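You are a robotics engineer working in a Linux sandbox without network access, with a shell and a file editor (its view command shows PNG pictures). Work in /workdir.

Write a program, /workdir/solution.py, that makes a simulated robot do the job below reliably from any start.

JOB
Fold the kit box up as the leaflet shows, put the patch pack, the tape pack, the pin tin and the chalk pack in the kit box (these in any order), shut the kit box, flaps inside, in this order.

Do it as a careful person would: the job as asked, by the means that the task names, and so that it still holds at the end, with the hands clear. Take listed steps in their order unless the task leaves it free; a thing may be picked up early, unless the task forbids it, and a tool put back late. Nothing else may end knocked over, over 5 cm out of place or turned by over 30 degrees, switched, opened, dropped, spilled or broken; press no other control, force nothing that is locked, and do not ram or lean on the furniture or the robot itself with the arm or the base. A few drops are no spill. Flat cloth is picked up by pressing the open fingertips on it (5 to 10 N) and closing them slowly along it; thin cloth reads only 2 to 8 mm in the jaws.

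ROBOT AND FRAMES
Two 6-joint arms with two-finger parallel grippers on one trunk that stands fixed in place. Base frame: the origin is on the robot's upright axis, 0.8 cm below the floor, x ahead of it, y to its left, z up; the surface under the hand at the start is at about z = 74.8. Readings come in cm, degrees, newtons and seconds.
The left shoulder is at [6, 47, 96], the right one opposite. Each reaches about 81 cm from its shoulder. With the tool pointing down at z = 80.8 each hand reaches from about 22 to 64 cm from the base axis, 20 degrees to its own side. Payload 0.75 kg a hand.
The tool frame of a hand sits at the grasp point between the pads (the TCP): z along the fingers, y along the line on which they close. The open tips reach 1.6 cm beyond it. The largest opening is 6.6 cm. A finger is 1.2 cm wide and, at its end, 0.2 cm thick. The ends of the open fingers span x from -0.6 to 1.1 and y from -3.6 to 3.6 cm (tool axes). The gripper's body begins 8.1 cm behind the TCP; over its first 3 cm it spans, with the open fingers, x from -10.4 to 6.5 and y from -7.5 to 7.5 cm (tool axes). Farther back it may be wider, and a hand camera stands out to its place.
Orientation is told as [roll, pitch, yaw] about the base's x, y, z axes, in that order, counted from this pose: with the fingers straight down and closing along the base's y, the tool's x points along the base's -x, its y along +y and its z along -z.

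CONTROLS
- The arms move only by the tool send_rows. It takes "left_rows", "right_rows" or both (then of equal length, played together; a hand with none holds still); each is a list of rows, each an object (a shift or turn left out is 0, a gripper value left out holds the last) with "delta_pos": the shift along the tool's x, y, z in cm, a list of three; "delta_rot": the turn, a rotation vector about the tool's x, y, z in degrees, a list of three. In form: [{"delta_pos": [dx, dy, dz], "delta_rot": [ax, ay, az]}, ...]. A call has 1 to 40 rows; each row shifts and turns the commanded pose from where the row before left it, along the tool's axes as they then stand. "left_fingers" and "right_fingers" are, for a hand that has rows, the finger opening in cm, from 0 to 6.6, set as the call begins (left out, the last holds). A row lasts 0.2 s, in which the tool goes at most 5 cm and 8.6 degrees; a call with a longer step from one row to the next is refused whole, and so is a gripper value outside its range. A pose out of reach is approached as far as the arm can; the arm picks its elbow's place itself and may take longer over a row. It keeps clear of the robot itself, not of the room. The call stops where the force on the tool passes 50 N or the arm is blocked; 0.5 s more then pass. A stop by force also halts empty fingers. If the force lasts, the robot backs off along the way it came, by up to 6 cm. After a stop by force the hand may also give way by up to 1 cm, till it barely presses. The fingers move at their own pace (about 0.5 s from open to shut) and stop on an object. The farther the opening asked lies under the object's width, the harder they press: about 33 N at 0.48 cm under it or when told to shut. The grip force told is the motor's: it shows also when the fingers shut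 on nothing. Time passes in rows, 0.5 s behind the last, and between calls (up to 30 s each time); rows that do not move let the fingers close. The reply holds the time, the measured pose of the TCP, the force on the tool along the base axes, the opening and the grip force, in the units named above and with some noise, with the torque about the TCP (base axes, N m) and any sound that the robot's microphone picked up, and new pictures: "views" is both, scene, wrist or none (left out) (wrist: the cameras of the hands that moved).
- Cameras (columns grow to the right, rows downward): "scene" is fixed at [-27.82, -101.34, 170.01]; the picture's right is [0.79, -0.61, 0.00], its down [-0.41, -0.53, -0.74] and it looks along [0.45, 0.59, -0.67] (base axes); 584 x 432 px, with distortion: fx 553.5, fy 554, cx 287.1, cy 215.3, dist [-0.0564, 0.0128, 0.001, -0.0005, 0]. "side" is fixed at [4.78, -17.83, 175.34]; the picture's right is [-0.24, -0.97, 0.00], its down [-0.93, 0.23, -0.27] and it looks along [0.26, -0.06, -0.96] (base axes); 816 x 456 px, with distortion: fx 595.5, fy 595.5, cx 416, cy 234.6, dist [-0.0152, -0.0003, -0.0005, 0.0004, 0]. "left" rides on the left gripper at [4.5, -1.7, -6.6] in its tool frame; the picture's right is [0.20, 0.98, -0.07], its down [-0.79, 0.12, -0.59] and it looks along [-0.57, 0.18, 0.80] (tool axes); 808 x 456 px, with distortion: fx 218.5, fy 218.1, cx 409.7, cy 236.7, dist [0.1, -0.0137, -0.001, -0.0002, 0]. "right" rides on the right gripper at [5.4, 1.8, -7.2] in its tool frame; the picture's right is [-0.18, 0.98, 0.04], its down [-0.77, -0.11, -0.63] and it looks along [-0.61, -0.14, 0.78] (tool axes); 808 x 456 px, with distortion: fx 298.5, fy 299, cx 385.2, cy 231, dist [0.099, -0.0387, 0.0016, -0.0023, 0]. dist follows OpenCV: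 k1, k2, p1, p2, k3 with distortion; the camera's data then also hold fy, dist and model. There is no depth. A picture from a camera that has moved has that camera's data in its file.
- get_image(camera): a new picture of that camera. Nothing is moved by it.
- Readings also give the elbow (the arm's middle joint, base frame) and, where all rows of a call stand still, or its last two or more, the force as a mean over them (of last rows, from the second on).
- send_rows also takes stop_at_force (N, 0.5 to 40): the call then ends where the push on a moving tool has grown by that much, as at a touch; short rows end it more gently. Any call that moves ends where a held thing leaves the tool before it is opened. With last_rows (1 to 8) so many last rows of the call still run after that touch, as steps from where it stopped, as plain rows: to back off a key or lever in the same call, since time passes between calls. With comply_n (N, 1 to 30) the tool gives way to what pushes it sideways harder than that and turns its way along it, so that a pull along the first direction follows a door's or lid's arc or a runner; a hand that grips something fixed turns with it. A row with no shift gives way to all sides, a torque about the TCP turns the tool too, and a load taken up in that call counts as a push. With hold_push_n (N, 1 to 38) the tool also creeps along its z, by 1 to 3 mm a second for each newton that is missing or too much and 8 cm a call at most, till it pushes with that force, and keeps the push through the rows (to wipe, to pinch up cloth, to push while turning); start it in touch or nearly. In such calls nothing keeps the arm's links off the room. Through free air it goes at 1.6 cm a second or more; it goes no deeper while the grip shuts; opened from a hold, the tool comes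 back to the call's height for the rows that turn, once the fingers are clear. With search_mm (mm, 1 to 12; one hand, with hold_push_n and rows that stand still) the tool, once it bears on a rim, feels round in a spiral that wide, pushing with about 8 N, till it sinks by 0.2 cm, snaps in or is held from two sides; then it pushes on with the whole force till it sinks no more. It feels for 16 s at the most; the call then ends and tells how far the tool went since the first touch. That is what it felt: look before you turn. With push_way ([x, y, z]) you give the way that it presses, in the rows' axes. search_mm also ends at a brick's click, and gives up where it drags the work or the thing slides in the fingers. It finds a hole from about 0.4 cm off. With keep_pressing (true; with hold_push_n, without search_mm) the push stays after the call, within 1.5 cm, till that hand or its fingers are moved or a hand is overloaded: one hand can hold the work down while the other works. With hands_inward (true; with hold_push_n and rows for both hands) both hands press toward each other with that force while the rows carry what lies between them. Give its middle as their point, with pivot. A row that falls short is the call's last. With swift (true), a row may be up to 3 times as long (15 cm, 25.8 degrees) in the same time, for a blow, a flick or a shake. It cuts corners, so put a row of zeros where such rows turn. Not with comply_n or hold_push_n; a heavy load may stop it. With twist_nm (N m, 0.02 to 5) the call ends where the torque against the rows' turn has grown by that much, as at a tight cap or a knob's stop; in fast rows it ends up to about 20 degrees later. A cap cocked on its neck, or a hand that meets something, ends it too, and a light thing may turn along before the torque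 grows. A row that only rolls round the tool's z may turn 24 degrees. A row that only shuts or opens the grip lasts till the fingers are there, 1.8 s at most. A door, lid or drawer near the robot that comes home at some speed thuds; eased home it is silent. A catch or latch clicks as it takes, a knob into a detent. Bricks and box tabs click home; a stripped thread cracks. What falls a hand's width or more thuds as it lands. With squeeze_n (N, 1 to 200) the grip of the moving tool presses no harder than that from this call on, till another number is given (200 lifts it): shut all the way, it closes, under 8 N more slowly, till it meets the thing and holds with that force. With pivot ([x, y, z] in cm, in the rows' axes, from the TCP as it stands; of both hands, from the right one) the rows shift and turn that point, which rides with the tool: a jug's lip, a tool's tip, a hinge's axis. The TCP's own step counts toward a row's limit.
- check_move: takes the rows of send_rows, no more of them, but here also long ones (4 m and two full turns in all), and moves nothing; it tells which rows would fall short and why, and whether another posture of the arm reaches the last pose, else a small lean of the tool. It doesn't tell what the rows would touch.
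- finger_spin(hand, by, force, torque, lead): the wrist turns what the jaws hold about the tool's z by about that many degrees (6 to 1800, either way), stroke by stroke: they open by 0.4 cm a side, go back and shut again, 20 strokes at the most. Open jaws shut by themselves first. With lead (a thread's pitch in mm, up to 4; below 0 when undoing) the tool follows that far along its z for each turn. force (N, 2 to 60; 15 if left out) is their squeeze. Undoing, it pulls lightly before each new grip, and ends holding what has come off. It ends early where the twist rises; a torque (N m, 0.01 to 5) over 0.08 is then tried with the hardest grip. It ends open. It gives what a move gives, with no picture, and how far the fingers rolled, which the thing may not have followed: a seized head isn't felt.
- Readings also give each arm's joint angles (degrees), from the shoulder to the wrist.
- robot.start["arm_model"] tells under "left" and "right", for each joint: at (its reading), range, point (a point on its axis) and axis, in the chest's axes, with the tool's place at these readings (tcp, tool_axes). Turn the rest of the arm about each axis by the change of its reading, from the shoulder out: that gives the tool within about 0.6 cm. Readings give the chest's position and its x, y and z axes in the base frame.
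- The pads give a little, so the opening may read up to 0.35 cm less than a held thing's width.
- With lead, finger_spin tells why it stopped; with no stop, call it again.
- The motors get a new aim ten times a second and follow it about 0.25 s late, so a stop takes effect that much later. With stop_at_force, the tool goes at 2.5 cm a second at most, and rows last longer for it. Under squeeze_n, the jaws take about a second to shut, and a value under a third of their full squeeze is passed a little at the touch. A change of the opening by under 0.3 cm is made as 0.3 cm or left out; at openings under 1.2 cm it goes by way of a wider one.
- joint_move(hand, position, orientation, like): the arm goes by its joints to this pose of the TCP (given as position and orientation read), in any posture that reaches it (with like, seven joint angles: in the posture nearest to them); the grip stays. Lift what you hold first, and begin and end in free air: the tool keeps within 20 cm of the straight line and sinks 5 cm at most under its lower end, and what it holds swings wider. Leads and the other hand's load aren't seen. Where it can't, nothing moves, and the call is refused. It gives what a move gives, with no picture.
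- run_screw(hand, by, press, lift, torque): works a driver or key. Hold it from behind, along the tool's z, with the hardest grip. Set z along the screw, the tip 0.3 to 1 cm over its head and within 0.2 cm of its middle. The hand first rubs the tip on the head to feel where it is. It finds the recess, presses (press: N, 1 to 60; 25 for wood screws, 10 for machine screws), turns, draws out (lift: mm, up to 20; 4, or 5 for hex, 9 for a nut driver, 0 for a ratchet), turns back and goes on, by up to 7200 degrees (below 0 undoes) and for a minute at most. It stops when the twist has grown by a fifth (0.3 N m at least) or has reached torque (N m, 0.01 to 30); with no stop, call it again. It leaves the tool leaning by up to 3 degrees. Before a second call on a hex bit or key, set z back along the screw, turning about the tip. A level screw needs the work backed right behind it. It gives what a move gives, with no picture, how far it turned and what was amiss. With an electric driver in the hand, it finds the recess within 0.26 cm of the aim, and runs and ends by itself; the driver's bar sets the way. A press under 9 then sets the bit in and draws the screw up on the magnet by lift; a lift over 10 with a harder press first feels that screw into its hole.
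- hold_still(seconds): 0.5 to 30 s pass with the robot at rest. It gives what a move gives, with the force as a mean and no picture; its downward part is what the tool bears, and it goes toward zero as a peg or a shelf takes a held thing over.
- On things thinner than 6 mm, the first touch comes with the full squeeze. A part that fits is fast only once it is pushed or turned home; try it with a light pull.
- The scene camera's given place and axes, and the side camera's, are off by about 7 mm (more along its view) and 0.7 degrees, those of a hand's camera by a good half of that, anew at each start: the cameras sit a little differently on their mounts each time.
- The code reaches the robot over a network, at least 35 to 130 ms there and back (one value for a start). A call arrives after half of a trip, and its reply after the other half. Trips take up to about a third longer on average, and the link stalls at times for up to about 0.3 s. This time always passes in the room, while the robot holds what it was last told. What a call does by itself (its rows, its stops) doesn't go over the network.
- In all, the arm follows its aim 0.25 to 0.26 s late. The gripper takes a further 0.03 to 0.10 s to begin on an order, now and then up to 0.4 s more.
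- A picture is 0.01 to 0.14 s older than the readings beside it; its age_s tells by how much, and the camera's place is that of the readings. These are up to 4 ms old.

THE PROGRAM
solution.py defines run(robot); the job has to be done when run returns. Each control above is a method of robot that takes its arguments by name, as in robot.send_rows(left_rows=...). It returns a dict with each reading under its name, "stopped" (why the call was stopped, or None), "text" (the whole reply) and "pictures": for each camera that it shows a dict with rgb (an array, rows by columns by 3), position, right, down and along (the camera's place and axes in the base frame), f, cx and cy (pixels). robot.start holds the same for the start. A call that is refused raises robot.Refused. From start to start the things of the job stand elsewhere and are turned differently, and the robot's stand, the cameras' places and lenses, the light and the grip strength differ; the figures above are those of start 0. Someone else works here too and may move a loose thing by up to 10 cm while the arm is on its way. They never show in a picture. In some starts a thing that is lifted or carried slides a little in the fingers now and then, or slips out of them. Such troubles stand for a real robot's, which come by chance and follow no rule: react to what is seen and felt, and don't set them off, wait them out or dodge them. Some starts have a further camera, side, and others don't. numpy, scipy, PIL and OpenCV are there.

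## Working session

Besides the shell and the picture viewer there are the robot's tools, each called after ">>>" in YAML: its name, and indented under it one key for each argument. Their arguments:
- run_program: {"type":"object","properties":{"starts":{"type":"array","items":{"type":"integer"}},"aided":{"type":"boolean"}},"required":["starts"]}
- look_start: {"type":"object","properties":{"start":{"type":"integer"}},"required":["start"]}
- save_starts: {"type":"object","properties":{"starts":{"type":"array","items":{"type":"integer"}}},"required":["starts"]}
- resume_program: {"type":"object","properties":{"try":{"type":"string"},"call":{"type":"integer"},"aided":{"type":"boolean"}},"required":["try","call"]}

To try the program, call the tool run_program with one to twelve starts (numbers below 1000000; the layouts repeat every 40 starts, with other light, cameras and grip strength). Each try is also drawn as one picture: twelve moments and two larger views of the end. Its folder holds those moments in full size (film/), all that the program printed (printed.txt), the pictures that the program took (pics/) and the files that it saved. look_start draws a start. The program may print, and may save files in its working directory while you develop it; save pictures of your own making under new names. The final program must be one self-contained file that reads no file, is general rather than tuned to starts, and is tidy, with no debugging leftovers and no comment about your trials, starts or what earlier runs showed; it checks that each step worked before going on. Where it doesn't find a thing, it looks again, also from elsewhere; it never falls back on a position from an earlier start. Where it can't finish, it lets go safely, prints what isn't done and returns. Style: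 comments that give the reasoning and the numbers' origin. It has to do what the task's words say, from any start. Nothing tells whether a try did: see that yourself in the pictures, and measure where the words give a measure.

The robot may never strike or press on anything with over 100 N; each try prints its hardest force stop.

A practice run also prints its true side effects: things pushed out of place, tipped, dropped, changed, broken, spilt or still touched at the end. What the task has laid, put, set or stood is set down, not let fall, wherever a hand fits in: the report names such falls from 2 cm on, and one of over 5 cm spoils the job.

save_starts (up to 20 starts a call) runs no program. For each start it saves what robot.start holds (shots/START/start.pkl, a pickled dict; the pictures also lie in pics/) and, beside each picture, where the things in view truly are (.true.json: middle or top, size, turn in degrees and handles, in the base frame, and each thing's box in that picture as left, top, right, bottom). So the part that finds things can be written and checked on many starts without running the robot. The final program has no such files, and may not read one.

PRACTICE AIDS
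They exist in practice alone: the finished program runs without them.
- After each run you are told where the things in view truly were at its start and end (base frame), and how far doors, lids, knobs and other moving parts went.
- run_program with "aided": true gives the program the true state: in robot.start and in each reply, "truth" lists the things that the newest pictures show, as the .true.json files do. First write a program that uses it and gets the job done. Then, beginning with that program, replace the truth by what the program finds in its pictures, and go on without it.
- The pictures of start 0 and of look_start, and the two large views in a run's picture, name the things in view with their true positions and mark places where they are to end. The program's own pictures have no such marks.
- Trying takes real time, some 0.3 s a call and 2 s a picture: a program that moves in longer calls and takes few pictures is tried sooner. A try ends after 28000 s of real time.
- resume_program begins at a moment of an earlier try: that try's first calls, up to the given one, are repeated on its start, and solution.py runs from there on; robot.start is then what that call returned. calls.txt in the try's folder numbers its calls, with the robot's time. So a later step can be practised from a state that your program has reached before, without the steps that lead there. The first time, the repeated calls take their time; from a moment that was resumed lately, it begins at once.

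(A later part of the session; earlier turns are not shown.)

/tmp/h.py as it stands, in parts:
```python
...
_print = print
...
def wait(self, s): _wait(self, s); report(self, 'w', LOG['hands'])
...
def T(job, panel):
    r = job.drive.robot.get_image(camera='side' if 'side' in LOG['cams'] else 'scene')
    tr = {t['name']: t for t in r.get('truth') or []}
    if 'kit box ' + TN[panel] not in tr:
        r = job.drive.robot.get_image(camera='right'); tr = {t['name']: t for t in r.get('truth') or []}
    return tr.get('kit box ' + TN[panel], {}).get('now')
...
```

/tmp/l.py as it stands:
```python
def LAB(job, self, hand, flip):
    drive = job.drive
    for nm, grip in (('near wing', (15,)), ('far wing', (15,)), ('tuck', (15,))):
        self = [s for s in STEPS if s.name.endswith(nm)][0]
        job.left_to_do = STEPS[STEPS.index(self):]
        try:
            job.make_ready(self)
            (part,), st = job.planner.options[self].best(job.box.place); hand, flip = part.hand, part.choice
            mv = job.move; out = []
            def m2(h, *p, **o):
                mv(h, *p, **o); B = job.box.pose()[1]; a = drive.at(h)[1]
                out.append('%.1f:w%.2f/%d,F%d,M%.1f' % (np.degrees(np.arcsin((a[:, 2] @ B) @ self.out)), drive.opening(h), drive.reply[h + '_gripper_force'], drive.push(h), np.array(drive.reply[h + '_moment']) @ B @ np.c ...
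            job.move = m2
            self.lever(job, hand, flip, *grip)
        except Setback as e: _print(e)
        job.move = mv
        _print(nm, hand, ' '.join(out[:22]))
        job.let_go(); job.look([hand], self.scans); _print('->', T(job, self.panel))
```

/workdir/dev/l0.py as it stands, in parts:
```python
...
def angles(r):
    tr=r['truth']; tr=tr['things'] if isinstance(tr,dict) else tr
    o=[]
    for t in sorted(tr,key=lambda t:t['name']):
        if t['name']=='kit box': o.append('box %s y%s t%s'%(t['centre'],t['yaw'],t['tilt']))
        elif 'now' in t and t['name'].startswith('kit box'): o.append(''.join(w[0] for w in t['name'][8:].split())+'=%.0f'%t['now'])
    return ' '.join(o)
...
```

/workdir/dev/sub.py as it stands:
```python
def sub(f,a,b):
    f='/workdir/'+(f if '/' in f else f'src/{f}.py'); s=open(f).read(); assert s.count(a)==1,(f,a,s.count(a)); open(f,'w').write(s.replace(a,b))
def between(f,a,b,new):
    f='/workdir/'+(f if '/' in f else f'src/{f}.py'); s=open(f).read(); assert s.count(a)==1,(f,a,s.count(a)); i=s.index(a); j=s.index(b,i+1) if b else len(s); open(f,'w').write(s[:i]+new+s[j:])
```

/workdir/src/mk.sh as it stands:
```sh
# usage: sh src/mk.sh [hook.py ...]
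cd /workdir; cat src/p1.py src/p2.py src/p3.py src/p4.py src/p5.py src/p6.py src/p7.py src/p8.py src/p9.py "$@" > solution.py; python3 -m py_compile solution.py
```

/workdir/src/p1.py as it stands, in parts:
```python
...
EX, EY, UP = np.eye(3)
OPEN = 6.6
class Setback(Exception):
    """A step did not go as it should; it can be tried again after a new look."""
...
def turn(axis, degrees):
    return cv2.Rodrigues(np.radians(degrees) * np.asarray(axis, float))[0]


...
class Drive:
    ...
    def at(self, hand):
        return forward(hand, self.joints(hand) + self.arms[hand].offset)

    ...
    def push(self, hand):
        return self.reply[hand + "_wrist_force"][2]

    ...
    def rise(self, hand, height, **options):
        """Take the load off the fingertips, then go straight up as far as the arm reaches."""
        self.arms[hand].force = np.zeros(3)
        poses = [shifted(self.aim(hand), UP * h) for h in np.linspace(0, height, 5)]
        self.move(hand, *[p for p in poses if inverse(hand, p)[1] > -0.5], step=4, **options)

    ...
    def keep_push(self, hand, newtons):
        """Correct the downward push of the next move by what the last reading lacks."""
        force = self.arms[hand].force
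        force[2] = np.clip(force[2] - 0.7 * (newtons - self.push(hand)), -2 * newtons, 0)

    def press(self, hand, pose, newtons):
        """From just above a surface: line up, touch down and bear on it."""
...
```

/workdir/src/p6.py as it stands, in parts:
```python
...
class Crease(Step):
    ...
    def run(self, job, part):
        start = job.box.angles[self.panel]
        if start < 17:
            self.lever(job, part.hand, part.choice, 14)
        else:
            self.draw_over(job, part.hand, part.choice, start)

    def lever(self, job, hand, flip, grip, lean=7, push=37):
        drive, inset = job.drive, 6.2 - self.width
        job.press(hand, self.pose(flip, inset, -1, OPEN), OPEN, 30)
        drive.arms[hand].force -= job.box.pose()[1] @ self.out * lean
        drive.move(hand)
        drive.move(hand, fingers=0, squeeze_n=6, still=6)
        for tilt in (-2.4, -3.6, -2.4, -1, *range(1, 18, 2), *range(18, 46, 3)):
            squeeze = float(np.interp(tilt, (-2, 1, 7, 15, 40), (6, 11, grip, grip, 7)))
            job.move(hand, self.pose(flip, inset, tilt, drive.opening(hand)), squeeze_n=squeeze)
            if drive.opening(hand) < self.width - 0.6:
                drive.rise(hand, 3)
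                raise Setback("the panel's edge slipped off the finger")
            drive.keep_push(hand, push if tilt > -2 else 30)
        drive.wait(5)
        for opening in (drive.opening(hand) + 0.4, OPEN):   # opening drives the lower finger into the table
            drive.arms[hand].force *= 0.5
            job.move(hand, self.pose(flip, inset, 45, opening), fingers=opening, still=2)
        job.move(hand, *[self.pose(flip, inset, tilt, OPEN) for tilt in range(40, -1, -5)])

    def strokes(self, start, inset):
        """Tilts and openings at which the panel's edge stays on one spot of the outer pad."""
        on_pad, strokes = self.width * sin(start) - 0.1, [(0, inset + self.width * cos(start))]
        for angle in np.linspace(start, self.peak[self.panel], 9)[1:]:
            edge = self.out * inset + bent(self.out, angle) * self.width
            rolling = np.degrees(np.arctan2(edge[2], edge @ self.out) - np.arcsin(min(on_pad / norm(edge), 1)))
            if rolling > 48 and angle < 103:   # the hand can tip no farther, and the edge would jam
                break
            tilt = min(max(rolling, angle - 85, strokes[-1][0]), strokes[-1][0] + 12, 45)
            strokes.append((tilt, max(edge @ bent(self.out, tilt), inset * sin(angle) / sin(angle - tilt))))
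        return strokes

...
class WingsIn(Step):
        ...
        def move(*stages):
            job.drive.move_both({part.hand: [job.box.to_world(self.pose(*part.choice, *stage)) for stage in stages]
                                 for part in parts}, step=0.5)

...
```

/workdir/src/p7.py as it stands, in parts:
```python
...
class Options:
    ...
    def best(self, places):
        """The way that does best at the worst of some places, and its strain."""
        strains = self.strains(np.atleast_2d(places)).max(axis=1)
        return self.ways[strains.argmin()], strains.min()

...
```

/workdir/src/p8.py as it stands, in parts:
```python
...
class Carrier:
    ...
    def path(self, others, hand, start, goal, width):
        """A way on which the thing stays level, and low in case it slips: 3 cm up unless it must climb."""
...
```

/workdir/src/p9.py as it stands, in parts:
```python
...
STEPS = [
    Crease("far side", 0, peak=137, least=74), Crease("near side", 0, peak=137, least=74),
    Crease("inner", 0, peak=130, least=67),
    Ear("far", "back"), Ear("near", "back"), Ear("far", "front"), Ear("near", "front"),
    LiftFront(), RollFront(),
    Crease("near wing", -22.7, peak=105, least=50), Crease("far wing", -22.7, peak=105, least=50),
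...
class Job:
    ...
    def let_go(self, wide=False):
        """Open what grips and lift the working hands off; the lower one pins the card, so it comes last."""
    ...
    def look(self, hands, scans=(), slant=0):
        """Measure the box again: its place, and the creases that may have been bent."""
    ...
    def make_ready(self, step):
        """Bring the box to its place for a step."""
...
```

>>> resume_program:
  try: "070_start125"
  call: 635
  aided: true

```text
start 125: the program ran to its end; ended at 1566 s after 124 calls; force stops 0; side effects: none; picture: runs/076_start125/film.png
truly, at the start (base frame, cm): kit box middle [42.7, -12.5, 75.1], turned 160.0 degrees; patch pack middle [47.2, 18.7, 75.9], turned 76.0 degrees; kit box inside top [42.6, -12.6, 75.3], turned 160.0 degrees; tape pack middle [53.5, 31.0, 75.8], turned -157.0 degrees; pin tin middle [38.8, 21.2, 76.0], turned -86.0 degrees; chalk pack middle [37.7, 10.1, 75.8], turned 64.0 degrees; side wall middle [38.3, 38.9, 81.2], turned -66.0 degrees; kit box right side middle [32.0, -8.6, 75.1], turned to -0.0 degrees (shut 90.0, open 0.0); kit box right back ear middle [28.4, -18.7, 75.1], turned to 0.0 degrees (shut 90.0, open 0.0); side wall middle [35.8, 44.4, 81.2], turned -66.0 degrees; kit box right front ear middle [35.7, 1.5, 75.1], turned to -0.0 degrees (shut 90.0, open 0.0); slotted block middle [37.0, 41.7, 76.2], turned -66.0 degrees; kit box inner wall middle [48.4, 3.3, 75.1], turned to -0.0 degrees (shut 90.0, open 0.0); kit box back wall middle [39.0, -22.6, 75.1], turned to -0.0 degrees (shut 90.0, open 0.0); kit box wall top middle [47.4, 0.5, 75.1], turned to -0.0 degrees (shut 90.0, open 0.0); kit box right lid wing middle [25.8, -29.2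, 75.1], turned to 0.0 degrees (shut 90.0, open 0.0)
truly, at the end (base frame, cm): kit box middle [43.1, -0.1, 75.1], turned 172.0 degrees; patch pack middle [48.1, 22.8, 75.9], turned -120.0 degrees; kit box inside top [43.1, -0.2, 75.3], turned 172.0 degrees; tape pack middle [53.5, 31.0, 75.8], turned -157.0 degrees; pin tin middle [38.8, 21.2, 76.0], turned -86.0 degrees; chalk pack middle [28.0, 18.9, 75.8], turned -30.0 degrees; kit box right lid wing middle [30.4, -20.0, 76.2], turned to 31.5 degrees (shut 90.0, open 0.0); kit box right back ear middle [36.4, -6.9, 77.8], turned to 92.9 degrees (shut 90.0, open 0.0); kit box lid middle [40.3, -21.0, 75.1], turned to -0.0 degrees (shut 90.0, open 0.0); kit box lid flap middle [38.9, -30.5, 76.2], turned to 29.3 degrees (shut 90.0, open 0.0); kit box back wall middle [41.7, -10.8, 75.1], turned to -0.0 degrees (shut 90.0, open 0.0); kit box left back ear middle [47.8, -8.4, 77.8], turned to 94.2 degrees (shut 90.0, open 0.0); kit box right side middle [34.6, 1.1, 77.8], turned to 89.7 degrees (shut 90.0, open 0.0); kit box left lid wing middle [50.4, -22.7, 75.1], turned to 0.3 degrees (shut 90.0, open 0.0); side wall middle [35.8, 44.4, 81.2], turned -66.0 degrees; side wall middle [38.3, 38.9, 81.2], turned -66.0 degrees
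truly, parts that move: kit box right side turns from 90 (shut) to 0 (open) degrees: -0 at the start, -0 to 89.7 on the way, 89.7 at the end; kit box right back ear turns from 90 (shut) to 0 (open) degrees: 0 at the start, 0 to 93 on the way, 92.9 at the end; kit box right front ear turns from 90 (shut) to 0 (open) degrees: -0 at the start, -0 to -0 on the way, -0 at the end; kit box inner wall turns from 90 (shut) to 0 (open) degrees: -0 at the start, -0 to 86.5 on the way, 86.5 at the end; kit box back wall turns from 90 (shut) to 0 (open) degrees: -0 at the start, -0.1 to -0 on the way, -0 at the end; kit box wall top turns from 90 (shut) to 0 (open) degrees: -0 at the start, -0 to 92.7 on the way, 92.7 at the end; kit box right lid wing turns from 90 (shut) to 0 (open) degrees: 0 at the start, 0 to 58.8 on the way, 31.5 at the end; kit box front wall turns from 90 (shut) to 0 (open) degrees: 89.5 at the start, 89.5 to 89.5 on the way, 89.5 at the end
near wing right -2.1:w6.34/5,F34,M-0.6 -2.8:w6.32/4,F34,M1.4 -2.6:w6.14/11,F20,M-0.3 -1.5:w6.14/6,F26,M-0.8 0.5:w6.11/11,F29,M-0.9 2.4:w6.11/10,F32,M-1.0 4.5:w6.08/14,F34,M-1.1 6.5:w6.06/13,F35,M-1.1 8.3:w6.03/14,F38,M-0.9 10.3:w5.98/13,F36,M-1.1 12.4:w5.93/13,F37,M-1.0 14.1:w5.93/13,F36,M-1.0 16.3:w5.80/11,F36,M-0.9 17.1:w5.69/11,F37,M-0.8 20.5:w5.59/11,F37,M-0.7 23.2:w5.51/10,F38,M-0.7 26.5:w5.43/10,F39,M-0.5 29.3:w5.36/9,F38,M-0.5 32.4:w5.28/6,F36,M-0.4 35.4:w5.23/6,F38,M-0.3 38.5:w5.15/4,F37,M-0.3 41.7:w5.07/5,F38,M-0.1
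-> 31.5
the panel's edge slipped off the finger
far wing right -1.9:w6.24/6,F24,M-0.2 -2.5:w5.93/3,F26,M0.8 -2.3:w5.90/6,F33,M-0.6 -1.2:w5.90/5,F32,M-1.0 0.9:w5.88/11,F34,M-1.2 2.7:w5.85/10,F35,M-1.2 4.6:w5.85/13,F36,M-1.2 6.5:w5.82/13,F38,M-1.2 8.7:w5.80/12,F37,M-1.2 8.7:w0.00/18,F34,M-0.1
-> 0.3
tuck right -2.4:w6.32/3,F35,M-0.8 -3.2:w6.11/4,F38,M1.4 -2.8:w5.98/4,F24,M0.3 -1.7:w5.95/8,F25,M-0.7 0.7:w5.93/8,F29,M-0.7 2.2:w5.93/11,F33,M-0.9 4.2:w5.90/13,F33,M-1.0 6.1:w5.90/13,F35,M-1.0 8.2:w5.88/13,F35,M-1.0 10.4:w5.80/13,F35,M-0.9 12.1:w5.75/12,F37,M-0.9 14.6:w5.49/13,F36,M-0.7 16.1:w5.43/12,F37,M-0.8 17.3:w5.41/11,F37,M-0.8 20.3:w5.28/11,F36,M-0.6 23.2:w5.23/10,F40,M-0.6 26.5:w5.15/10,F37,M-0.4 29.3:w5.10/8,F40,M-0.4 32.2:w5.07/7,F37,M-0.3 35.5:w4.99/6,F38,M-0.3 38.7:w4.94/8,F37,M-0.2 41.5:w4.89/7,F37,M-0.1
-> 29.3
end t1564.6 phi -34.8 th 31.5 w6.60/0 F[1 0] M0.04 z16.28
sim 1564 real 154
```

```bash
cd /workdir && cat > /tmp/e.py <<'EOF'
import sys; sys.path.insert(0,'dev')
from sub import *
between('p6','    def lever(self','    def strokes','''    def lever(self, job, hand, flip, skew):
        """Nothing gets under a flat panel: squeeze against its edge and tip the hand.

        A new crease yields at about 6 N on the edge, which poor pads (friction 0.3) only give if
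        the outer fingertip catches below the edge. So the hand is skewed till one corner of that
        tip is both lowest and foremost, and dips it into the table before it tips the other way.
        The inner finger bears the squeeze only if the arm pushes hard and leans inwards.
        """
        drive, inset = job.drive, 6.2 - self.width

        def pose(tilt, opening):
            point, axes = self.pose(flip, inset, tilt, opening)
            return point, axes @ turn(EY + flip * UP, skew)

        job.press(hand, pose(-1, OPEN), OPEN, 30)
        drive.arms[hand].force -= job.box.pose()[1] @ self.out * 7
        drive.move(hand)
        drive.move(hand, fingers=0, squeeze_n=6, still=6)
        for tilt in (-2.4, -3.6, -2.4, -1, *range(1, 18, 2), *range(21, 46, 3)):
            drive.keep_push(hand, 37 if tilt > 0 else 32)
            squeeze = np.interp(tilt, (-2, 1, 7, 15, 40), (6, 11, 15, 15, 7))   # once tipped, the push squeezes too
            job.move(hand, pose(tilt, drive.opening(hand)), squeeze_n=float(squeeze))
            if drive.opening(hand) < self.width - 0.6:
                drive.rise(hand, 3)
                raise Setback("the panel's edge slipped off the finger")
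        drive.wait(5)
        for opening in (drive.opening(hand) + 0.4, OPEN):   # opening drives the lower finger into the table
            drive.arms[hand].force *= 0.5
            job.move(hand, pose(45, opening), fingers=opening, still=2)
        job.move(hand, *[pose(tilt, OPEN) for tilt in range(40, -1, -5)])

''')
sub('p6','self.lever(job, part.hand, part.choice, 14)','self.lever(job, part.hand, part.choice, 3)')
EOF
python3 /tmp/e.py
python3 - <<'EOF'
s=open('/tmp/l.py').read()
s=s.replace("(15,)","(3,)").replace("out[:22]","out[:5]+out[5:22:3]+out[-1:]")
open('/tmp/l.py','w').write(s)
EOF
cat dev/hook.py dev/lab1.py /tmp/l.py > /tmp/h.py; sh src/mk.sh /tmp/o.py /tmp/h.py
```

```text
(no output)
```

>>> resume_program:
  try: "070_start125"
  call: 635
  aided: true

```text
start 125: the program ran to its end; ended at 1566 s after 124 calls; force stops 1, the hardest at 55 N; side effects: none; picture: runs/077_start125/film.png
truly, at the start (base frame, cm): kit box middle [42.7, -12.5, 75.1], turned 160.0 degrees; patch pack middle [47.2, 18.7, 75.9], turned 76.0 degrees; kit box inside top [42.6, -12.6, 75.3], turned 160.0 degrees; tape pack middle [53.5, 31.0, 75.8], turned -157.0 degrees; pin tin middle [38.8, 21.2, 76.0], turned -86.0 degrees; chalk pack middle [37.7, 10.1, 75.8], turned 64.0 degrees; side wall middle [38.3, 38.9, 81.2], turned -66.0 degrees; kit box right side middle [32.0, -8.6, 75.1], turned to -0.0 degrees (shut 90.0, open 0.0); kit box right back ear middle [28.4, -18.7, 75.1], turned to 0.0 degrees (shut 90.0, open 0.0); side wall middle [35.8, 44.4, 81.2], turned -66.0 degrees; kit box right front ear middle [35.7, 1.5, 75.1], turned to -0.0 degrees (shut 90.0, open 0.0); slotted block middle [37.0, 41.7, 76.2], turned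 -66.0 degrees; kit box inner wall middle [48.4, 3.3, 75.1], turned to -0.0 degrees (shut 90.0, open 0.0); kit box back wall middle [39.0, -22.6, 75.1], turned to -0.0 degrees (shut 90.0, open 0.0); kit box wall top middle [47.4, 0.5, 75.1], turned to -0.0 degrees (shut 90.0, open 0.0); kit box right lid wing middle [25.8, -29.2, 75.1], turned to 0.0 degrees (shut 90.0, open 0.0)
truly, at the end (base frame, cm): kit box middle [43.1, -0.1, 75.1], turned 172.0 degrees; patch pack middle [48.1, 22.8, 75.9], turned -120.0 degrees; kit box inside top [43.1, -0.2, 75.3], turned 172.0 degrees; tape pack middle [53.5, 31.0, 75.8], turned -157.0 degrees; pin tin middle [38.8, 21.2, 76.0], turned -86.0 degrees; chalk pack middle [28.0, 18.9, 75.8], turned -30.0 degrees; kit box right lid wing middle [30.2, -19.9, 76.2], turned to 31.7 degrees (shut 90.0, open 0.0); kit box right back ear middle [36.4, -6.9, 77.8], turned to 92.9 degrees (shut 90.0, open 0.0); kit box lid middle [40.1, -21.0, 75.1], turned to -0.0 degrees (shut 90.0, open 0.0); kit box lid flap middle [38.8, -30.4, 76.2], turned to 30.4 degrees (shut 90.0, open 0.0); kit box back wall middle [41.6, -10.8, 75.1], turned to -0.0 degrees (shut 90.0, open 0.0); kit box left back ear middle [47.7, -8.4, 77.8], turned to 94.2 degrees (shut 90.0, open 0.0); kit box right side middle [34.5, 1.1, 77.8], turned to 89.7 degrees (shut 90.0, open 0.0); kit box left lid wing middle [50.2, -22.8, 75.2], turned to 2.3 degrees (shut 90.0, open 0.0); side wall middle [35.8, 44.4, 81.2], turned -66.0 degrees; side wall middle [38.3, 38.9, 81.2], turned -66.0 degrees
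truly, parts that move: kit box right side turns from 90 (shut) to 0 (open) degrees: -0 at the start, -0 to 89.7 on the way, 89.7 at the end; kit box right back ear turns from 90 (shut) to 0 (open) degrees: 0 at the start, 0 to 93 on the way, 92.9 at the end; kit box right front ear turns from 90 (shut) to 0 (open) degrees: -0 at the start, -0 to 89.6 on the way, 89.6 at the end; kit box inner wall turns from 90 (shut) to 0 (open) degrees: -0 at the start, -0 to 86.5 on the way, 86.5 at the end; kit box back wall turns from 90 (shut) to 0 (open) degrees: -0 at the start, -0.1 to -0 on the way, -0 at the end; kit box wall top turns from 90 (shut) to 0 (open) degrees: -0 at the start, -0 to 92.7 on the way, 92.7 at the end; kit box right lid wing turns from 90 (shut) to 0 (open) degrees: 0 at the start, 0 to 59.4 on the way, 31.7 at the end; kit box front wall turns from 90 (shut) to 0 (open) degrees: 89.5 at the start, 89.5 to 89.5 on the way, 89.5 at the end
near wing right -2.0:w6.24/8,F36,M-0.3 -2.8:w6.11/3,F36,M1.4 -2.5:w6.08/4,F26,M0.4 -1.3:w6.03/7,F26,M-0.8 0.9:w6.03/8,F30,M-0.9 2.5:w6.03/11,F32,M-1.0 8.5:w5.93/13,F36,M-1.1 14.3:w5.82/12,F37,M-0.9 23.2:w5.59/10,F38,M-0.7 32.3:w5.36/8,F36,M-0.3 41.4:w5.15/5,F37,M-0.2 0.5:w6.50/0,F17,M-0.4
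-> 31.7
the move was stopped in row 1 (right hand): the force on the tool passed its limit at 55 N (the readings are from after the stop); the commanded pose is now the measured one
far wing right -1.9:w6.16/6,F28,M0.1 -2.6:w5.62/6,F28,M0.6 -2.2:w5.54/4,F36,M-0.6 -1.0:w5.49/7,F33,M-0.9 1.3:w5.49/8,F34,M-1.1 3.1:w5.46/11,F35,M-1.0 9.1:w5.41/13,F37,M-1.1 13.1:w5.36/13,F35,M-0.9
-> 2.2
tuck right -1.8:w6.21/7,F27,M-0.4 -2.6:w6.16/6,F44,M1.4 -2.5:w6.11/4,F35,M0.8 -1.2:w6.06/6,F21,M-0.7 0.7:w6.03/8,F30,M-0.9 2.6:w6.01/10,F31,M-1.0 8.9:w5.82/12,F36,M-1.0 14.6:w5.67/12,F39,M-0.9 23.5:w5.28/9,F40,M-0.6 32.7:w5.10/6,F38,M-0.4 41.6:w4.94/6,F38,M-0.1 0.6:w6.47/0,F17,M-0.4
-> 30.4
end t1564.5 phi -34.7 th 31.7 w6.60/0 F[ 0 -1] M0.06 z16.25
sim 1564 real 158
```

>>> resume_program:
  try: "070_start158"
  call: 854
  aided: true

```text
start 158: the program ran to its end; ended at 2007 s after 139 calls; force stops 0; side effects: none; picture: runs/078_start158/film.png
truly, at the start (base frame, cm): kit box middle [45.0, -11.9, 74.3], turned -174.0 degrees; patch pack middle [64.5, 18.5, 75.1], turned -133.0 degrees; kit box inside top [45.0, -12.1, 74.4], turned -174.0 degrees; tape pack middle [52.9, 29.0, 75.0], turned -123.0 degrees; pin tin middle [28.9, 12.0, 75.2], turned -101.0 degrees; chalk pack middle [44.9, 14.1, 75.1], turned 128.0 degrees; side wall middle [48.8, 39.7, 80.3], turned -91.0 degrees; side wall middle [48.9, 45.8, 80.3], turned -91.0 degrees; kit box right front ear middle [32.7, -2.3, 74.3], turned to -0.0 degrees (shut 90.0, open 0.0); kit box right side middle [33.8, -13.0, 74.3], turned to -0.0 degrees (shut 90.0, open 0.0); slotted block middle [48.8, 42.7, 75.3], turned -91.0 degrees; kit box front wall middle [44.0, -1.1, 74.3], turned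 to -0.0 degrees (shut 90.0, open 0.0); reel rod middle [41.4, 55.1, 81.5], turned 93.0 degrees; kit box wall top middle [43.7, 1.8, 74.3], turned to -0.0 degrees (shut 90.0, open 0.0); kit box inner wall middle [43.4, 4.8, 74.3], turned to -0.0 degrees (shut 90.0, open 0.0); rod collar middle [30.4, 46.6, 74.6], turned 55.0 degrees
truly, at the end (base frame, cm): kit box middle [37.0, 3.4, 74.3], turned -165.0 degrees; patch pack middle [58.2, 22.2, 75.1], turned -60.0 degrees; kit box inside top [37.0, 3.2, 74.4], turned -165.0 degrees; tape pack middle [52.9, 29.0, 75.0], turned -123.0 degrees; pin tin middle [30.0, 20.6, 75.2], turned 64.0 degrees; chalk pack middle [42.0, 24.6, 75.1], turned 119.0 degrees; kit box lid flap middle [44.8, -26.5, 75.0], turned to 18.6 degrees (shut 90.0, open 0.0); kit box lid middle [42.3, -17.1, 74.3], turned to 0.0 degrees (shut 90.0, open 0.0); kit box right lid wing middle [32.6, -19.9, 75.0], turned to 22.3 degrees (shut 90.0, open 0.0); kit box left lid wing middle [52.3, -14.8, 74.3], turned to 1.2 degrees (shut 90.0, open 0.0); kit box back wall middle [39.7, -7.1, 74.3], turned to -0.0 degrees (shut 90.0, open 0.0); rod collar middle [30.4, 46.6, 74.6], turned 55.0 degrees; kit box right back ear middle [33.4, -5.5, 76.9], turned to 92.8 degrees (shut 90.0, open 0.0); reel rod middle [41.4, 55.1, 81.5], turned 93.0 degrees; kit box left back ear middle [44.5, -2.6, 76.9], turned to 92.6 degrees (shut 90.0, open 0.0); leaflet middle [72.8, -13.0, 87.4], turned -87.0 degrees
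truly, parts that move: kit box right front ear turns from 90 (shut) to 0 (open) degrees: -0 at the start, -4.9 to 158.1 on the way, 89.6 at the end; kit box right side turns from 90 (shut) to 0 (open) degrees: -0 at the start, -0 to 137 on the way, 90 at the end; kit box front wall turns from 90 (shut) to 0 (open) degrees: -0 at the start, -0.2 to 94.4 on the way, 89.5 at the end; kit box wall top turns from 90 (shut) to 0 (open) degrees: -0 at the start, -0.4 to 93.6 on the way, 91.9 at the end; kit box inner wall turns from 90 (shut) to 0 (open) degrees: -0 at the start, -0 to 134.7 on the way, 87.3 at the end; kit box right lid wing turns from 90 (shut) to 0 (open) degrees: 0 at the start, 0 to 47 on the way, 22.3 at the end; kit box right back ear turns from 90 (shut) to 0 (open) degrees: 0 at the start, -4.9 to 156.4 on the way, 92.8 at the end; kit box lid flap turns from 90 (shut) to 0 (open) degrees: 0 at the start, 0 to 45.3 on the way, 18.6 at the end
near wing right -2.2:w6.17/7,F32,M0.4 -3.2:w5.31/3,F34,M1.1 -2.7:w5.12/7,F27,M-0.2 -1.4:w5.12/6,F26,M-0.7 0.6:w5.08/8,F30,M-0.8 2.5:w5.08/11,F34,M-0.9 8.1:w4.88/13,F35,M-0.9 13.9:w4.75/12,F36,M-0.8 23.2:w4.32/10,F36,M-0.5 31.7:w4.26/9,F38,M-0.6 40.7:w4.22/8,F39,M-0.3 -0.2:w6.60/0,F14,M-0.4
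-> 22.3
the panel's edge slipped off the finger
far wing right -2.4:w6.34/3,F29,M0.6 -3.1:w5.74/2,F27,M0.9 -2.4:w5.45/7,F35,M-0.6 -1.5:w5.45/6,F33,M-1.0 0.6:w5.45/8,F36,M-1.1 2.3:w5.41/11,F36,M-1.1 8.4:w5.35/12,F37,M-1.2 13.7:w1.45/0,F40,M-0.3 13.7:w1.45/0,F40,M-0.3
-> 1.2
tuck right -2.4:w5.81/5,F27,M0.5 -3.5:w5.02/3,F38,M1.1 -2.9:w4.65/4,F30,M0.2 -2.1:w4.42/8,F25,M-0.6 -0.1:w4.42/9,F29,M-0.7 1.8:w4.42/11,F33,M-0.8 7.3:w4.39/13,F35,M-0.9 13.1:w4.36/13,F37,M-0.9 21.7:w4.29/11,F37,M-0.8 30.6:w4.26/9,F39,M-0.7 39.7:w4.22/8,F38,M-0.4 -0.1:w6.57/0,F17,M-0.5
-> 18.6
end t2006.1 phi -15.0 th 22.3 w6.60/0 F[0 2] M0.04 z13.73
sim 2006 real 183
```

```bash
cd /workdir && cat > /tmp/e.py <<'EOF'
import sys; sys.path.insert(0,'dev')
from sub import *
between('p6','        job.press(hand, pose(-1, OPEN), OPEN, 30)','            job.move(hand, pose(tilt, drive.opening(hand)), sq','''        job.press(hand, pose(-1.4, OPEN), OPEN, 33)
        drive.arms[hand].force -= job.box.pose()[1] @ self.out * 7
        drive.move(hand, fingers=0, squeeze_n=6, still=6)
        drive.keep_push(hand, 33)
        job.move(hand, *[pose(tilt, drive.opening(hand)) for tilt in (-3.6, -3.6, -2.4, -1.2)])
        for tilt in (*range(1, 18, 2), *range(21, 46, 3)):
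            drive.keep_push(hand, 37)
            squeeze = np.interp(tilt, (1, 7, 15, 40), (11, 15, 15, 7))   # once tipped, the push squeezes too
''')
EOF
python3 /tmp/e.py
cat > /tmp/l.py <<'EOF'
def LAB(job, self, hand, flip):
    drive = job.drive
    for nm in ('near wing', 'far wing', 'tuck'):
      self = [s for s in STEPS if s.name.endswith(nm)][0]
      job.left_to_do = STEPS[STEPS.index(self):]
      for k in range(3):
        mv = job.move; out = []
        try:
            job.make_ready(self)
            (part,), st = job.planner.options[self].best(job.box.place); hand, flip = part.hand, part.choice
            def m2(h, *p, **o):
                mv(h, *p, **o); B = job.box.pose()[1]; a = drive.at(h)[1]
                out.append('%.1f:w%.2f/%d,F%d' % (np.degrees(np.arcsin((a[:, 2] @ B) @ self.out)), drive.opening(h), drive.reply[h + '_gripper_force'], drive.push(h)))
            job.move = m2
            self.lever(job, hand, flip, 6)
        except Setback as e: _print(e)
        job.move = mv
        job.let_go(); job.look([hand], self.scans); _print(nm, hand, flip, ' '.join(out[:2]+out[2:16:3]), '->', T(job, self.panel))
        if job.box.angles[self.panel] > 12: break
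EOF
cat dev/hook.py dev/lab1.py /tmp/l.py > /tmp/h.py; sh src/mk.sh /tmp/o.py /tmp/h.py
```

```text
(no output)
```

>>> resume_program:
  try: "070_start125"
  call: 635
  aided: true

```text
start 125: the program ran to its end; ended at 1590 s after 148 calls; force stops 0; side effects: none; picture: runs/079_start125/film.png
truly, at the start (base frame, cm): kit box middle [42.7, -12.5, 75.1], turned 160.0 degrees; patch pack middle [47.2, 18.7, 75.9], turned 76.0 degrees; kit box inside top [42.6, -12.6, 75.3], turned 160.0 degrees; tape pack middle [53.5, 31.0, 75.8], turned -157.0 degrees; pin tin middle [38.8, 21.2, 76.0], turned -86.0 degrees; chalk pack middle [37.7, 10.1, 75.8], turned 64.0 degrees; side wall middle [38.3, 38.9, 81.2], turned -66.0 degrees; kit box right side middle [32.0, -8.6, 75.1], turned to -0.0 degrees (shut 90.0, open 0.0); kit box right back ear middle [28.4, -18.7, 75.1], turned to 0.0 degrees (shut 90.0, open 0.0); side wall middle [35.8, 44.4, 81.2], turned -66.0 degrees; kit box right front ear middle [35.7, 1.5, 75.1], turned to -0.0 degrees (shut 90.0, open 0.0); slotted block middle [37.0, 41.7, 76.2], turned -66.0 degrees; kit box inner wall middle [48.4, 3.3, 75.1], turned to -0.0 degrees (shut 90.0, open 0.0); kit box back wall middle [39.0, -22.6, 75.1], turned to -0.0 degrees (shut 90.0, open 0.0); kit box wall top middle [47.4, 0.5, 75.1], turned to -0.0 degrees (shut 90.0, open 0.0); kit box right lid wing middle [25.8, -29.2, 75.1], turned to 0.0 degrees (shut 90.0, open 0.0)
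truly, at the end (base frame, cm): kit box middle [43.1, -0.1, 75.1], turned 172.0 degrees; patch pack middle [48.1, 22.8, 75.9], turned -120.0 degrees; kit box inside top [43.1, -0.2, 75.3], turned 172.0 degrees; tape pack middle [53.5, 31.0, 75.8], turned -157.0 degrees; pin tin middle [38.8, 21.2, 76.0], turned -86.0 degrees; chalk pack middle [28.0, 18.9, 75.8], turned -30.0 degrees; kit box right lid wing middle [30.3, -19.9, 76.2], turned to 32.7 degrees (shut 90.0, open 0.0); kit box right back ear middle [36.4, -6.9, 77.8], turned to 92.9 degrees (shut 90.0, open 0.0); kit box lid middle [40.2, -21.0, 75.1], turned to -0.0 degrees (shut 90.0, open 0.0); kit box lid flap middle [38.9, -30.4, 76.2], turned to 30.8 degrees (shut 90.0, open 0.0); kit box back wall middle [41.6, -10.8, 75.1], turned to -0.0 degrees (shut 90.0, open 0.0); kit box left back ear middle [47.8, -8.4, 77.8], turned to 94.2 degrees (shut 90.0, open 0.0); kit box right side middle [34.5, 1.1, 77.8], turned to 89.7 degrees (shut 90.0, open 0.0); kit box left lid wing middle [50.2, -22.7, 75.7], turned to 15.8 degrees (shut 90.0, open 0.0); side wall middle [35.8, 44.4, 81.2], turned -66.0 degrees; side wall middle [38.3, 38.9, 81.2], turned -66.0 degrees
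truly, parts that move: kit box right side turns from 90 (shut) to 0 (open) degrees: -0 at the start, -0 to 89.7 on the way, 89.7 at the end; kit box right back ear turns from 90 (shut) to 0 (open) degrees: 0 at the start, 0 to 93 on the way, 92.9 at the end; kit box right front ear turns from 90 (shut) to 0 (open) degrees: -0 at the start, -0 to 89.6 on the way, 89.6 at the end; kit box inner wall turns from 90 (shut) to 0 (open) degrees: -0 at the start, -0 to 86.5 on the way, 86.5 at the end; kit box back wall turns from 90 (shut) to 0 (open) degrees: -0 at the start, -0.1 to -0 on the way, -0 at the end; kit box wall top turns from 90 (shut) to 0 (open) degrees: -0 at the start, -0 to 92.7 on the way, 92.7 at the end; kit box right lid wing turns from 90 (shut) to 0 (open) degrees: 0 at the start, 0 to 60.4 on the way, 32.7 at the end; kit box front wall turns from 90 (shut) to 0 (open) degrees: 89.5 at the start, 89.5 to 89.5 on the way, 89.5 at the end
the panel's edge slipped off the finger
near wing right 1 -1.6:w6.06/11,F33 0.5:w6.03/11,F31 2.7:w6.03/9,F36 8.0:w5.98/13,F37 -> 0.9
near wing right 1 -1.7:w6.08/3,F33 0.7:w6.06/10,F35 2.4:w6.03/10,F33 8.2:w5.98/13,F36 14.5:w5.80/13,F38 23.0:w5.54/9,F38 32.0:w5.33/6,F39 -> 32.7
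the panel's edge slipped off the finger
far wing right -1 -1.3:w5.72/3,F39 0.8:w5.69/11,F36 3.1:w5.67/10,F36 8.8:w5.64/13,F36 15.3:w5.23/12,F27 24.0:w5.02/10,F37 32.9:w4.89/7,F38 -> 15.8
tuck right 1 -1.1:w6.08/3,F29 1.2:w6.06/8,F30 3.1:w6.03/10,F33 8.8:w5.98/13,F37 15.1:w5.67/12,F37 23.7:w5.28/10,F38 32.9:w5.15/6,F37 -> 30.8
end t1588.9 phi -34.6 th 32.7 w6.60/0 F[0 0] M0.07 z16.39
sim 1588 real 149
```

>>> resume_program:
  try: "070_start158"
  call: 854
  aided: true

```text
start 158: the program ran to its end; ended at 2080 s after 216 calls; force stops 2, the hardest at 57 N; side effects: none; picture: runs/080_start158/film.png
truly, at the start (base frame, cm): kit box middle [45.0, -11.9, 74.3], turned -174.0 degrees; patch pack middle [64.5, 18.5, 75.1], turned -133.0 degrees; kit box inside top [45.0, -12.1, 74.4], turned -174.0 degrees; tape pack middle [52.9, 29.0, 75.0], turned -123.0 degrees; pin tin middle [28.9, 12.0, 75.2], turned -101.0 degrees; chalk pack middle [44.9, 14.1, 75.1], turned 128.0 degrees; side wall middle [48.8, 39.7, 80.3], turned -91.0 degrees; side wall middle [48.9, 45.8, 80.3], turned -91.0 degrees; kit box right front ear middle [32.7, -2.3, 74.3], turned to -0.0 degrees (shut 90.0, open 0.0); kit box right side middle [33.8, -13.0, 74.3], turned to -0.0 degrees (shut 90.0, open 0.0); slotted block middle [48.8, 42.7, 75.3], turned -91.0 degrees; kit box front wall middle [44.0, -1.1, 74.3], turned to -0.0 degrees (shut 90.0, open 0.0); reel rod middle [41.4, 55.1, 81.5], turned 93.0 degrees; kit box wall top middle [43.7, 1.8, 74.3], turned to -0.0 degrees (shut 90.0, open 0.0); kit box inner wall middle [43.4, 4.8, 74.3], turned to -0.0 degrees (shut 90.0, open 0.0); rod collar middle [30.4, 46.6, 74.6], turned 55.0 degrees
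truly, at the end (base frame, cm): kit box middle [46.4, 1.7, 74.3], turned 167.0 degrees; patch pack middle [58.2, 22.2, 75.1], turned -60.0 degrees; kit box inside top [46.4, 1.5, 74.4], turned 167.0 degrees; tape pack middle [52.9, 29.0, 75.0], turned -123.0 degrees; pin tin middle [30.0, 20.6, 75.2], turned 64.0 degrees; chalk pack middle [42.0, 24.6, 75.1], turned 119.0 degrees; kit box right lid wing middle [31.8, -17.0, 75.1], turned to 25.1 degrees (shut 90.0, open 0.0); kit box lid middle [41.7, -18.9, 74.3], turned to -0.0 degrees (shut 90.0, open 0.0); kit box lid flap middle [39.6, -28.3, 75.2], turned to 24.8 degrees (shut 90.0, open 0.0); kit box right back ear middle [39.1, -4.5, 76.9], turned to 92.8 degrees (shut 90.0, open 0.0); kit box back wall middle [44.0, -8.9, 74.3], turned to 0.0 degrees (shut 90.0, open 0.0); kit box left lid wing middle [51.4, -21.5, 75.2], turned to 26.9 degrees (shut 90.0, open 0.0); kit box right side middle [38.0, 3.6, 76.9], turned to 89.7 degrees (shut 90.0, open 0.0); kit box left back ear middle [50.3, -7.1, 76.9], turned to 92.6 degrees (shut 90.0, open 0.0); rod collar middle [30.4, 46.6, 74.6], turned 55.0 degrees; kit box left side middle [54.9, -0.3, 76.9], turned to 89.5 degrees (shut 90.0, open 0.0)
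truly, parts that move: kit box right front ear turns from 90 (shut) to 0 (open) degrees: -0 at the start, -0 to 89.6 on the way, 89.6 at the end; kit box right side turns from 90 (shut) to 0 (open) degrees: -0 at the start, -0 to 89.8 on the way, 89.7 at the end; kit box front wall turns from 90 (shut) to 0 (open) degrees: -0 at the start, -0 to 89.5 on the way, 89.5 at the end; kit box wall top turns from 90 (shut) to 0 (open) degrees: -0 at the start, -0 to 91.9 on the way, 91.9 at the end; kit box inner wall turns from 90 (shut) to 0 (open) degrees: -0 at the start, -0 to 87.4 on the way, 87.4 at the end; kit box right back ear turns from 90 (shut) to 0 (open) degrees: 92.8 at the start, 92.8 to 92.8 on the way, 92.8 at the end; kit box left back ear turns from 90 (shut) to 0 (open) degrees: 92.6 at the start, 92.6 to 92.6 on the way, 92.6 at the end; kit box left side turns from 90 (shut) to 0 (open) degrees: 89.6 at the start, 89.5 to 89.6 on the way, 89.5 at the end
the panel's edge slipped off the finger
near wing right 1 -1.6:w5.74/6,F28 0.9:w5.71/8,F31 2.4:w5.71/11,F33 8.2:w5.68/13,F36 14.1:w5.51/12,F38 -> 3.5
near wing right 1 -1.3:w5.78/4,F28 1.2:w5.74/8,F32 2.6:w5.74/11,F36 8.4:w5.68/13,F36 14.4:w5.21/12,F36 23.0:w4.29/12,F40 31.6:w4.26/8,F38 -> 25.1
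the panel's edge slipped off the finger
far wing right -1 -1.7:w5.84/6,F33 0.4:w5.81/8,F32 2.7:w5.78/11,F36 8.4:w5.74/13,F38 -> 0.2
far wing right -1 -1.4:w5.68/5,F37 0.9:w5.64/8,F33 2.5:w5.64/11,F36 8.5:w5.58/13,F37 15.0:w5.18/10,F32 23.8:w4.79/9,F37 32.8:w4.69/7,F35 -> 26.9
the move was stopped in row 3 (right hand): the force on the tool passed its limit at 57 N (the readings are from after the stop); the commanded pose is now the measured one
tuck right 1  -> 0.0
the move was stopped in row 3 (right hand): the force on the tool passed its limit at 54 N (the readings are from after the stop); the commanded pose is now the measured one
tuck right 1  -> 0.1
tuck right 1 -1.4:w5.94/7,F25 0.7:w5.91/9,F29 2.2:w5.91/11,F34 8.0:w5.84/12,F34 14.1:w5.51/12,F39 23.1:w4.59/10,F39 31.9:w4.52/7,F38 -> 24.8
end t2078.8 phi -49.8 th 25.1 w6.57/0 F[0 1] M0.06 z14.97
sim 2078 real 219
```

```bash
cd /workdir && cat > /tmp/e.py <<'EOF'
import sys; sys.path.insert(0,'dev')
from sub import *
between('p6','        job.press(hand, pose(-1.4, OPEN), OPEN, 33)','            if drive.opening(hand) < self.width - 0.6','''        job.press(hand, pose(-1.2, OPEN), OPEN, 30)
        drive.arms[hand].force -= job.box.pose()[1] @ self.out * 7
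        drive.move(hand, fingers=0, squeeze_n=6, still=6)
        span = drive.opening(hand)
        for tilt in (-2.4, -3.5):   # this unloads the inner finger, so the jaws must not squeeze
            drive.keep_push(hand, 31)
            job.move(hand, pose(tilt, span), fingers=span)
        for tilt in (-2.4, -1.7, -0.7, *range(1, 18, 2), *range(21, 46, 3)):
            drive.keep_push(hand, 37 if tilt > -2 else 33)
            squeeze = np.interp(tilt, (-2.4, 1, 7, 15, 40), (6, 11, 15, 15, 7))   # once tipped, the push squeezes too
            job.move(hand, pose(tilt, drive.opening(hand)), fingers=0, squeeze_n=float(squeeze))
''')
EOF
python3 /tmp/e.py
sed -i 's/flip, 6)/flip, 3)/; s/out\[:2\]+out\[2:16:3\]/out[:5]+out[5:19:3]/' /tmp/l.py
cat dev/hook.py dev/lab1.py /tmp/l.py > /tmp/h.py; sh src/mk.sh /tmp/o.py /tmp/h.py
```

```text
(no output)
```

>>> resume_program:
  try: "070_start125"
  call: 635
  aided: true

```text
start 125: the program ran to its end; ended at 1622 s after 183 calls; force stops 1, the hardest at 56 N; side effects: none; picture: runs/081_start125/film.png
truly, at the start (base frame, cm): kit box middle [42.7, -12.5, 75.1], turned 160.0 degrees; patch pack middle [47.2, 18.7, 75.9], turned 76.0 degrees; kit box inside top [42.6, -12.6, 75.3], turned 160.0 degrees; tape pack middle [53.5, 31.0, 75.8], turned -157.0 degrees; pin tin middle [38.8, 21.2, 76.0], turned -86.0 degrees; chalk pack middle [37.7, 10.1, 75.8], turned 64.0 degrees; side wall middle [38.3, 38.9, 81.2], turned -66.0 degrees; kit box right side middle [32.0, -8.6, 75.1], turned to -0.0 degrees (shut 90.0, open 0.0); kit box right back ear middle [28.4, -18.7, 75.1], turned to 0.0 degrees (shut 90.0, open 0.0); side wall middle [35.8, 44.4, 81.2], turned -66.0 degrees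; kit box right front ear middle [35.7, 1.5, 75.1], turned to -0.0 degrees (shut 90.0, open 0.0); slotted block middle [37.0, 41.7, 76.2], turned -66.0 degrees; kit box inner wall middle [48.4, 3.3, 75.1], turned to -0.0 degrees (shut 90.0, open 0.0); kit box back wall middle [39.0, -22.6, 75.1], turned to -0.0 degrees (shut 90.0, open 0.0); kit box wall top middle [47.4, 0.5, 75.1], turned to -0.0 degrees (shut 90.0, open 0.0); kit box right lid wing middle [25.8, -29.2, 75.1], turned to 0.0 degrees (shut 90.0, open 0.0)
truly, at the end (base frame, cm): kit box middle [43.1, -0.1, 75.1], turned 172.0 degrees; patch pack middle [48.1, 22.8, 75.9], turned -120.0 degrees; kit box inside top [43.0, -0.2, 75.3], turned 172.0 degrees; tape pack middle [53.5, 31.0, 75.8], turned -157.0 degrees; pin tin middle [38.8, 21.2, 76.0], turned -86.0 degrees; chalk pack middle [28.0, 18.9, 75.8], turned -30.0 degrees; kit box right lid wing middle [30.2, -19.9, 76.1], turned to 30.5 degrees (shut 90.0, open 0.0); kit box right back ear middle [36.3, -6.8, 77.8], turned to 92.9 degrees (shut 90.0, open 0.0); kit box lid middle [40.1, -21.0, 75.1], turned to -0.0 degrees (shut 90.0, open 0.0); kit box lid flap middle [38.7, -30.4, 76.2], turned to 30.5 degrees (shut 90.0, open 0.0); kit box back wall middle [41.5, -10.8, 75.1], turned to -0.0 degrees (shut 90.0, open 0.0); kit box left back ear middle [47.7, -8.4, 77.8], turned to 94.2 degrees (shut 90.0, open 0.0); kit box right side middle [34.5, 1.2, 77.8], turned to 89.7 degrees (shut 90.0, open 0.0); kit box left lid wing middle [50.2, -22.8, 75.2], turned to 1.9 degrees (shut 90.0, open 0.0); side wall middle [35.8, 44.4, 81.2], turned -66.0 degrees; side wall middle [38.3, 38.9, 81.2], turned -66.0 degrees
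truly, parts that move: kit box right side turns from 90 (shut) to 0 (open) degrees: -0 at the start, -0 to 89.7 on the way, 89.7 at the end; kit box right back ear turns from 90 (shut) to 0 (open) degrees: 0 at the start, 0 to 93 on the way, 92.9 at the end; kit box right front ear turns from 90 (shut) to 0 (open) degrees: -0 at the start, -0 to 89.6 on the way, 89.6 at the end; kit box inner wall turns from 90 (shut) to 0 (open) degrees: -0 at the start, -0 to 86.5 on the way, 86.5 at the end; kit box back wall turns from 90 (shut) to 0 (open) degrees: -0 at the start, -0.1 to -0 on the way, -0 at the end; kit box wall top turns from 90 (shut) to 0 (open) degrees: -0 at the start, -0 to 92.7 on the way, 92.7 at the end; kit box right lid wing turns from 90 (shut) to 0 (open) degrees: 0 at the start, 0 to 57.8 on the way, 30.5 at the end; kit box front wall turns from 90 (shut) to 0 (open) degrees: 89.5 at the start, 89.5 to 89.5 on the way, 89.5 at the end
near wing right 1 -2.0:w6.24/6,F31 -2.9:w6.16/3,F37 -2.5:w5.98/6,F26 -2.2:w5.95/7,F29 -1.2:w5.95/6,F32 0.6:w5.93/8,F40 6.6:w5.88/12,F37 12.2:w5.80/13,F38 20.1:w5.67/11,F37 29.5:w5.30/8,F38 -> 30.5
the panel's edge slipped off the finger
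far wing right -1 -2.0:w6.19/4,F27 -2.5:w6.11/2,F28 -2.3:w5.85/4,F34 -1.7:w5.80/7,F38 -0.7:w5.80/6,F38 0.9:w5.80/8,F37 6.9:w5.72/13,F38 11.8:w2.47/1,F42 -> 0.2
the move was stopped in row 1 (right hand): the force on the tool passed its limit at 56 N (the readings are from after the stop); the commanded pose is now the measured one
far wing right -1 -1.8:w6.24/3,F25 -2.6:w6.16/1,F27 -2.3:w5.69/6,F30 -1.6:w5.67/5,F37 -0.8:w5.67/6,F38 1.1:w5.64/8,F37 6.9:w5.59/13,F36 -> 0.3
the panel's edge slipped off the finger
far wing right -1 -1.8:w6.50/0,F24 -2.9:w6.32/0,F25 -2.3:w5.80/4,F36 -1.7:w5.59/7,F34 -0.5:w5.59/7,F34 1.3:w5.59/8,F36 7.1:w5.51/13,F37 12.6:w4.94/0,F39 -> 1.9
tuck right 1 -2.1:w6.11/4,F28 -2.7:w6.11/5,F44 -2.4:w6.11/4,F33 -1.7:w6.08/8,F27 -1.0:w6.08/7,F30 0.8:w6.06/8,F33 6.4:w5.95/13,F38 12.4:w5.72/12,F38 20.6:w5.36/11,F37 29.5:w5.15/8,F38 -> 30.5
end t1620.9 phi -34.7 th 30.5 w6.60/0 F[2 0] M0.02 z16.42
sim 1620 real 171
```

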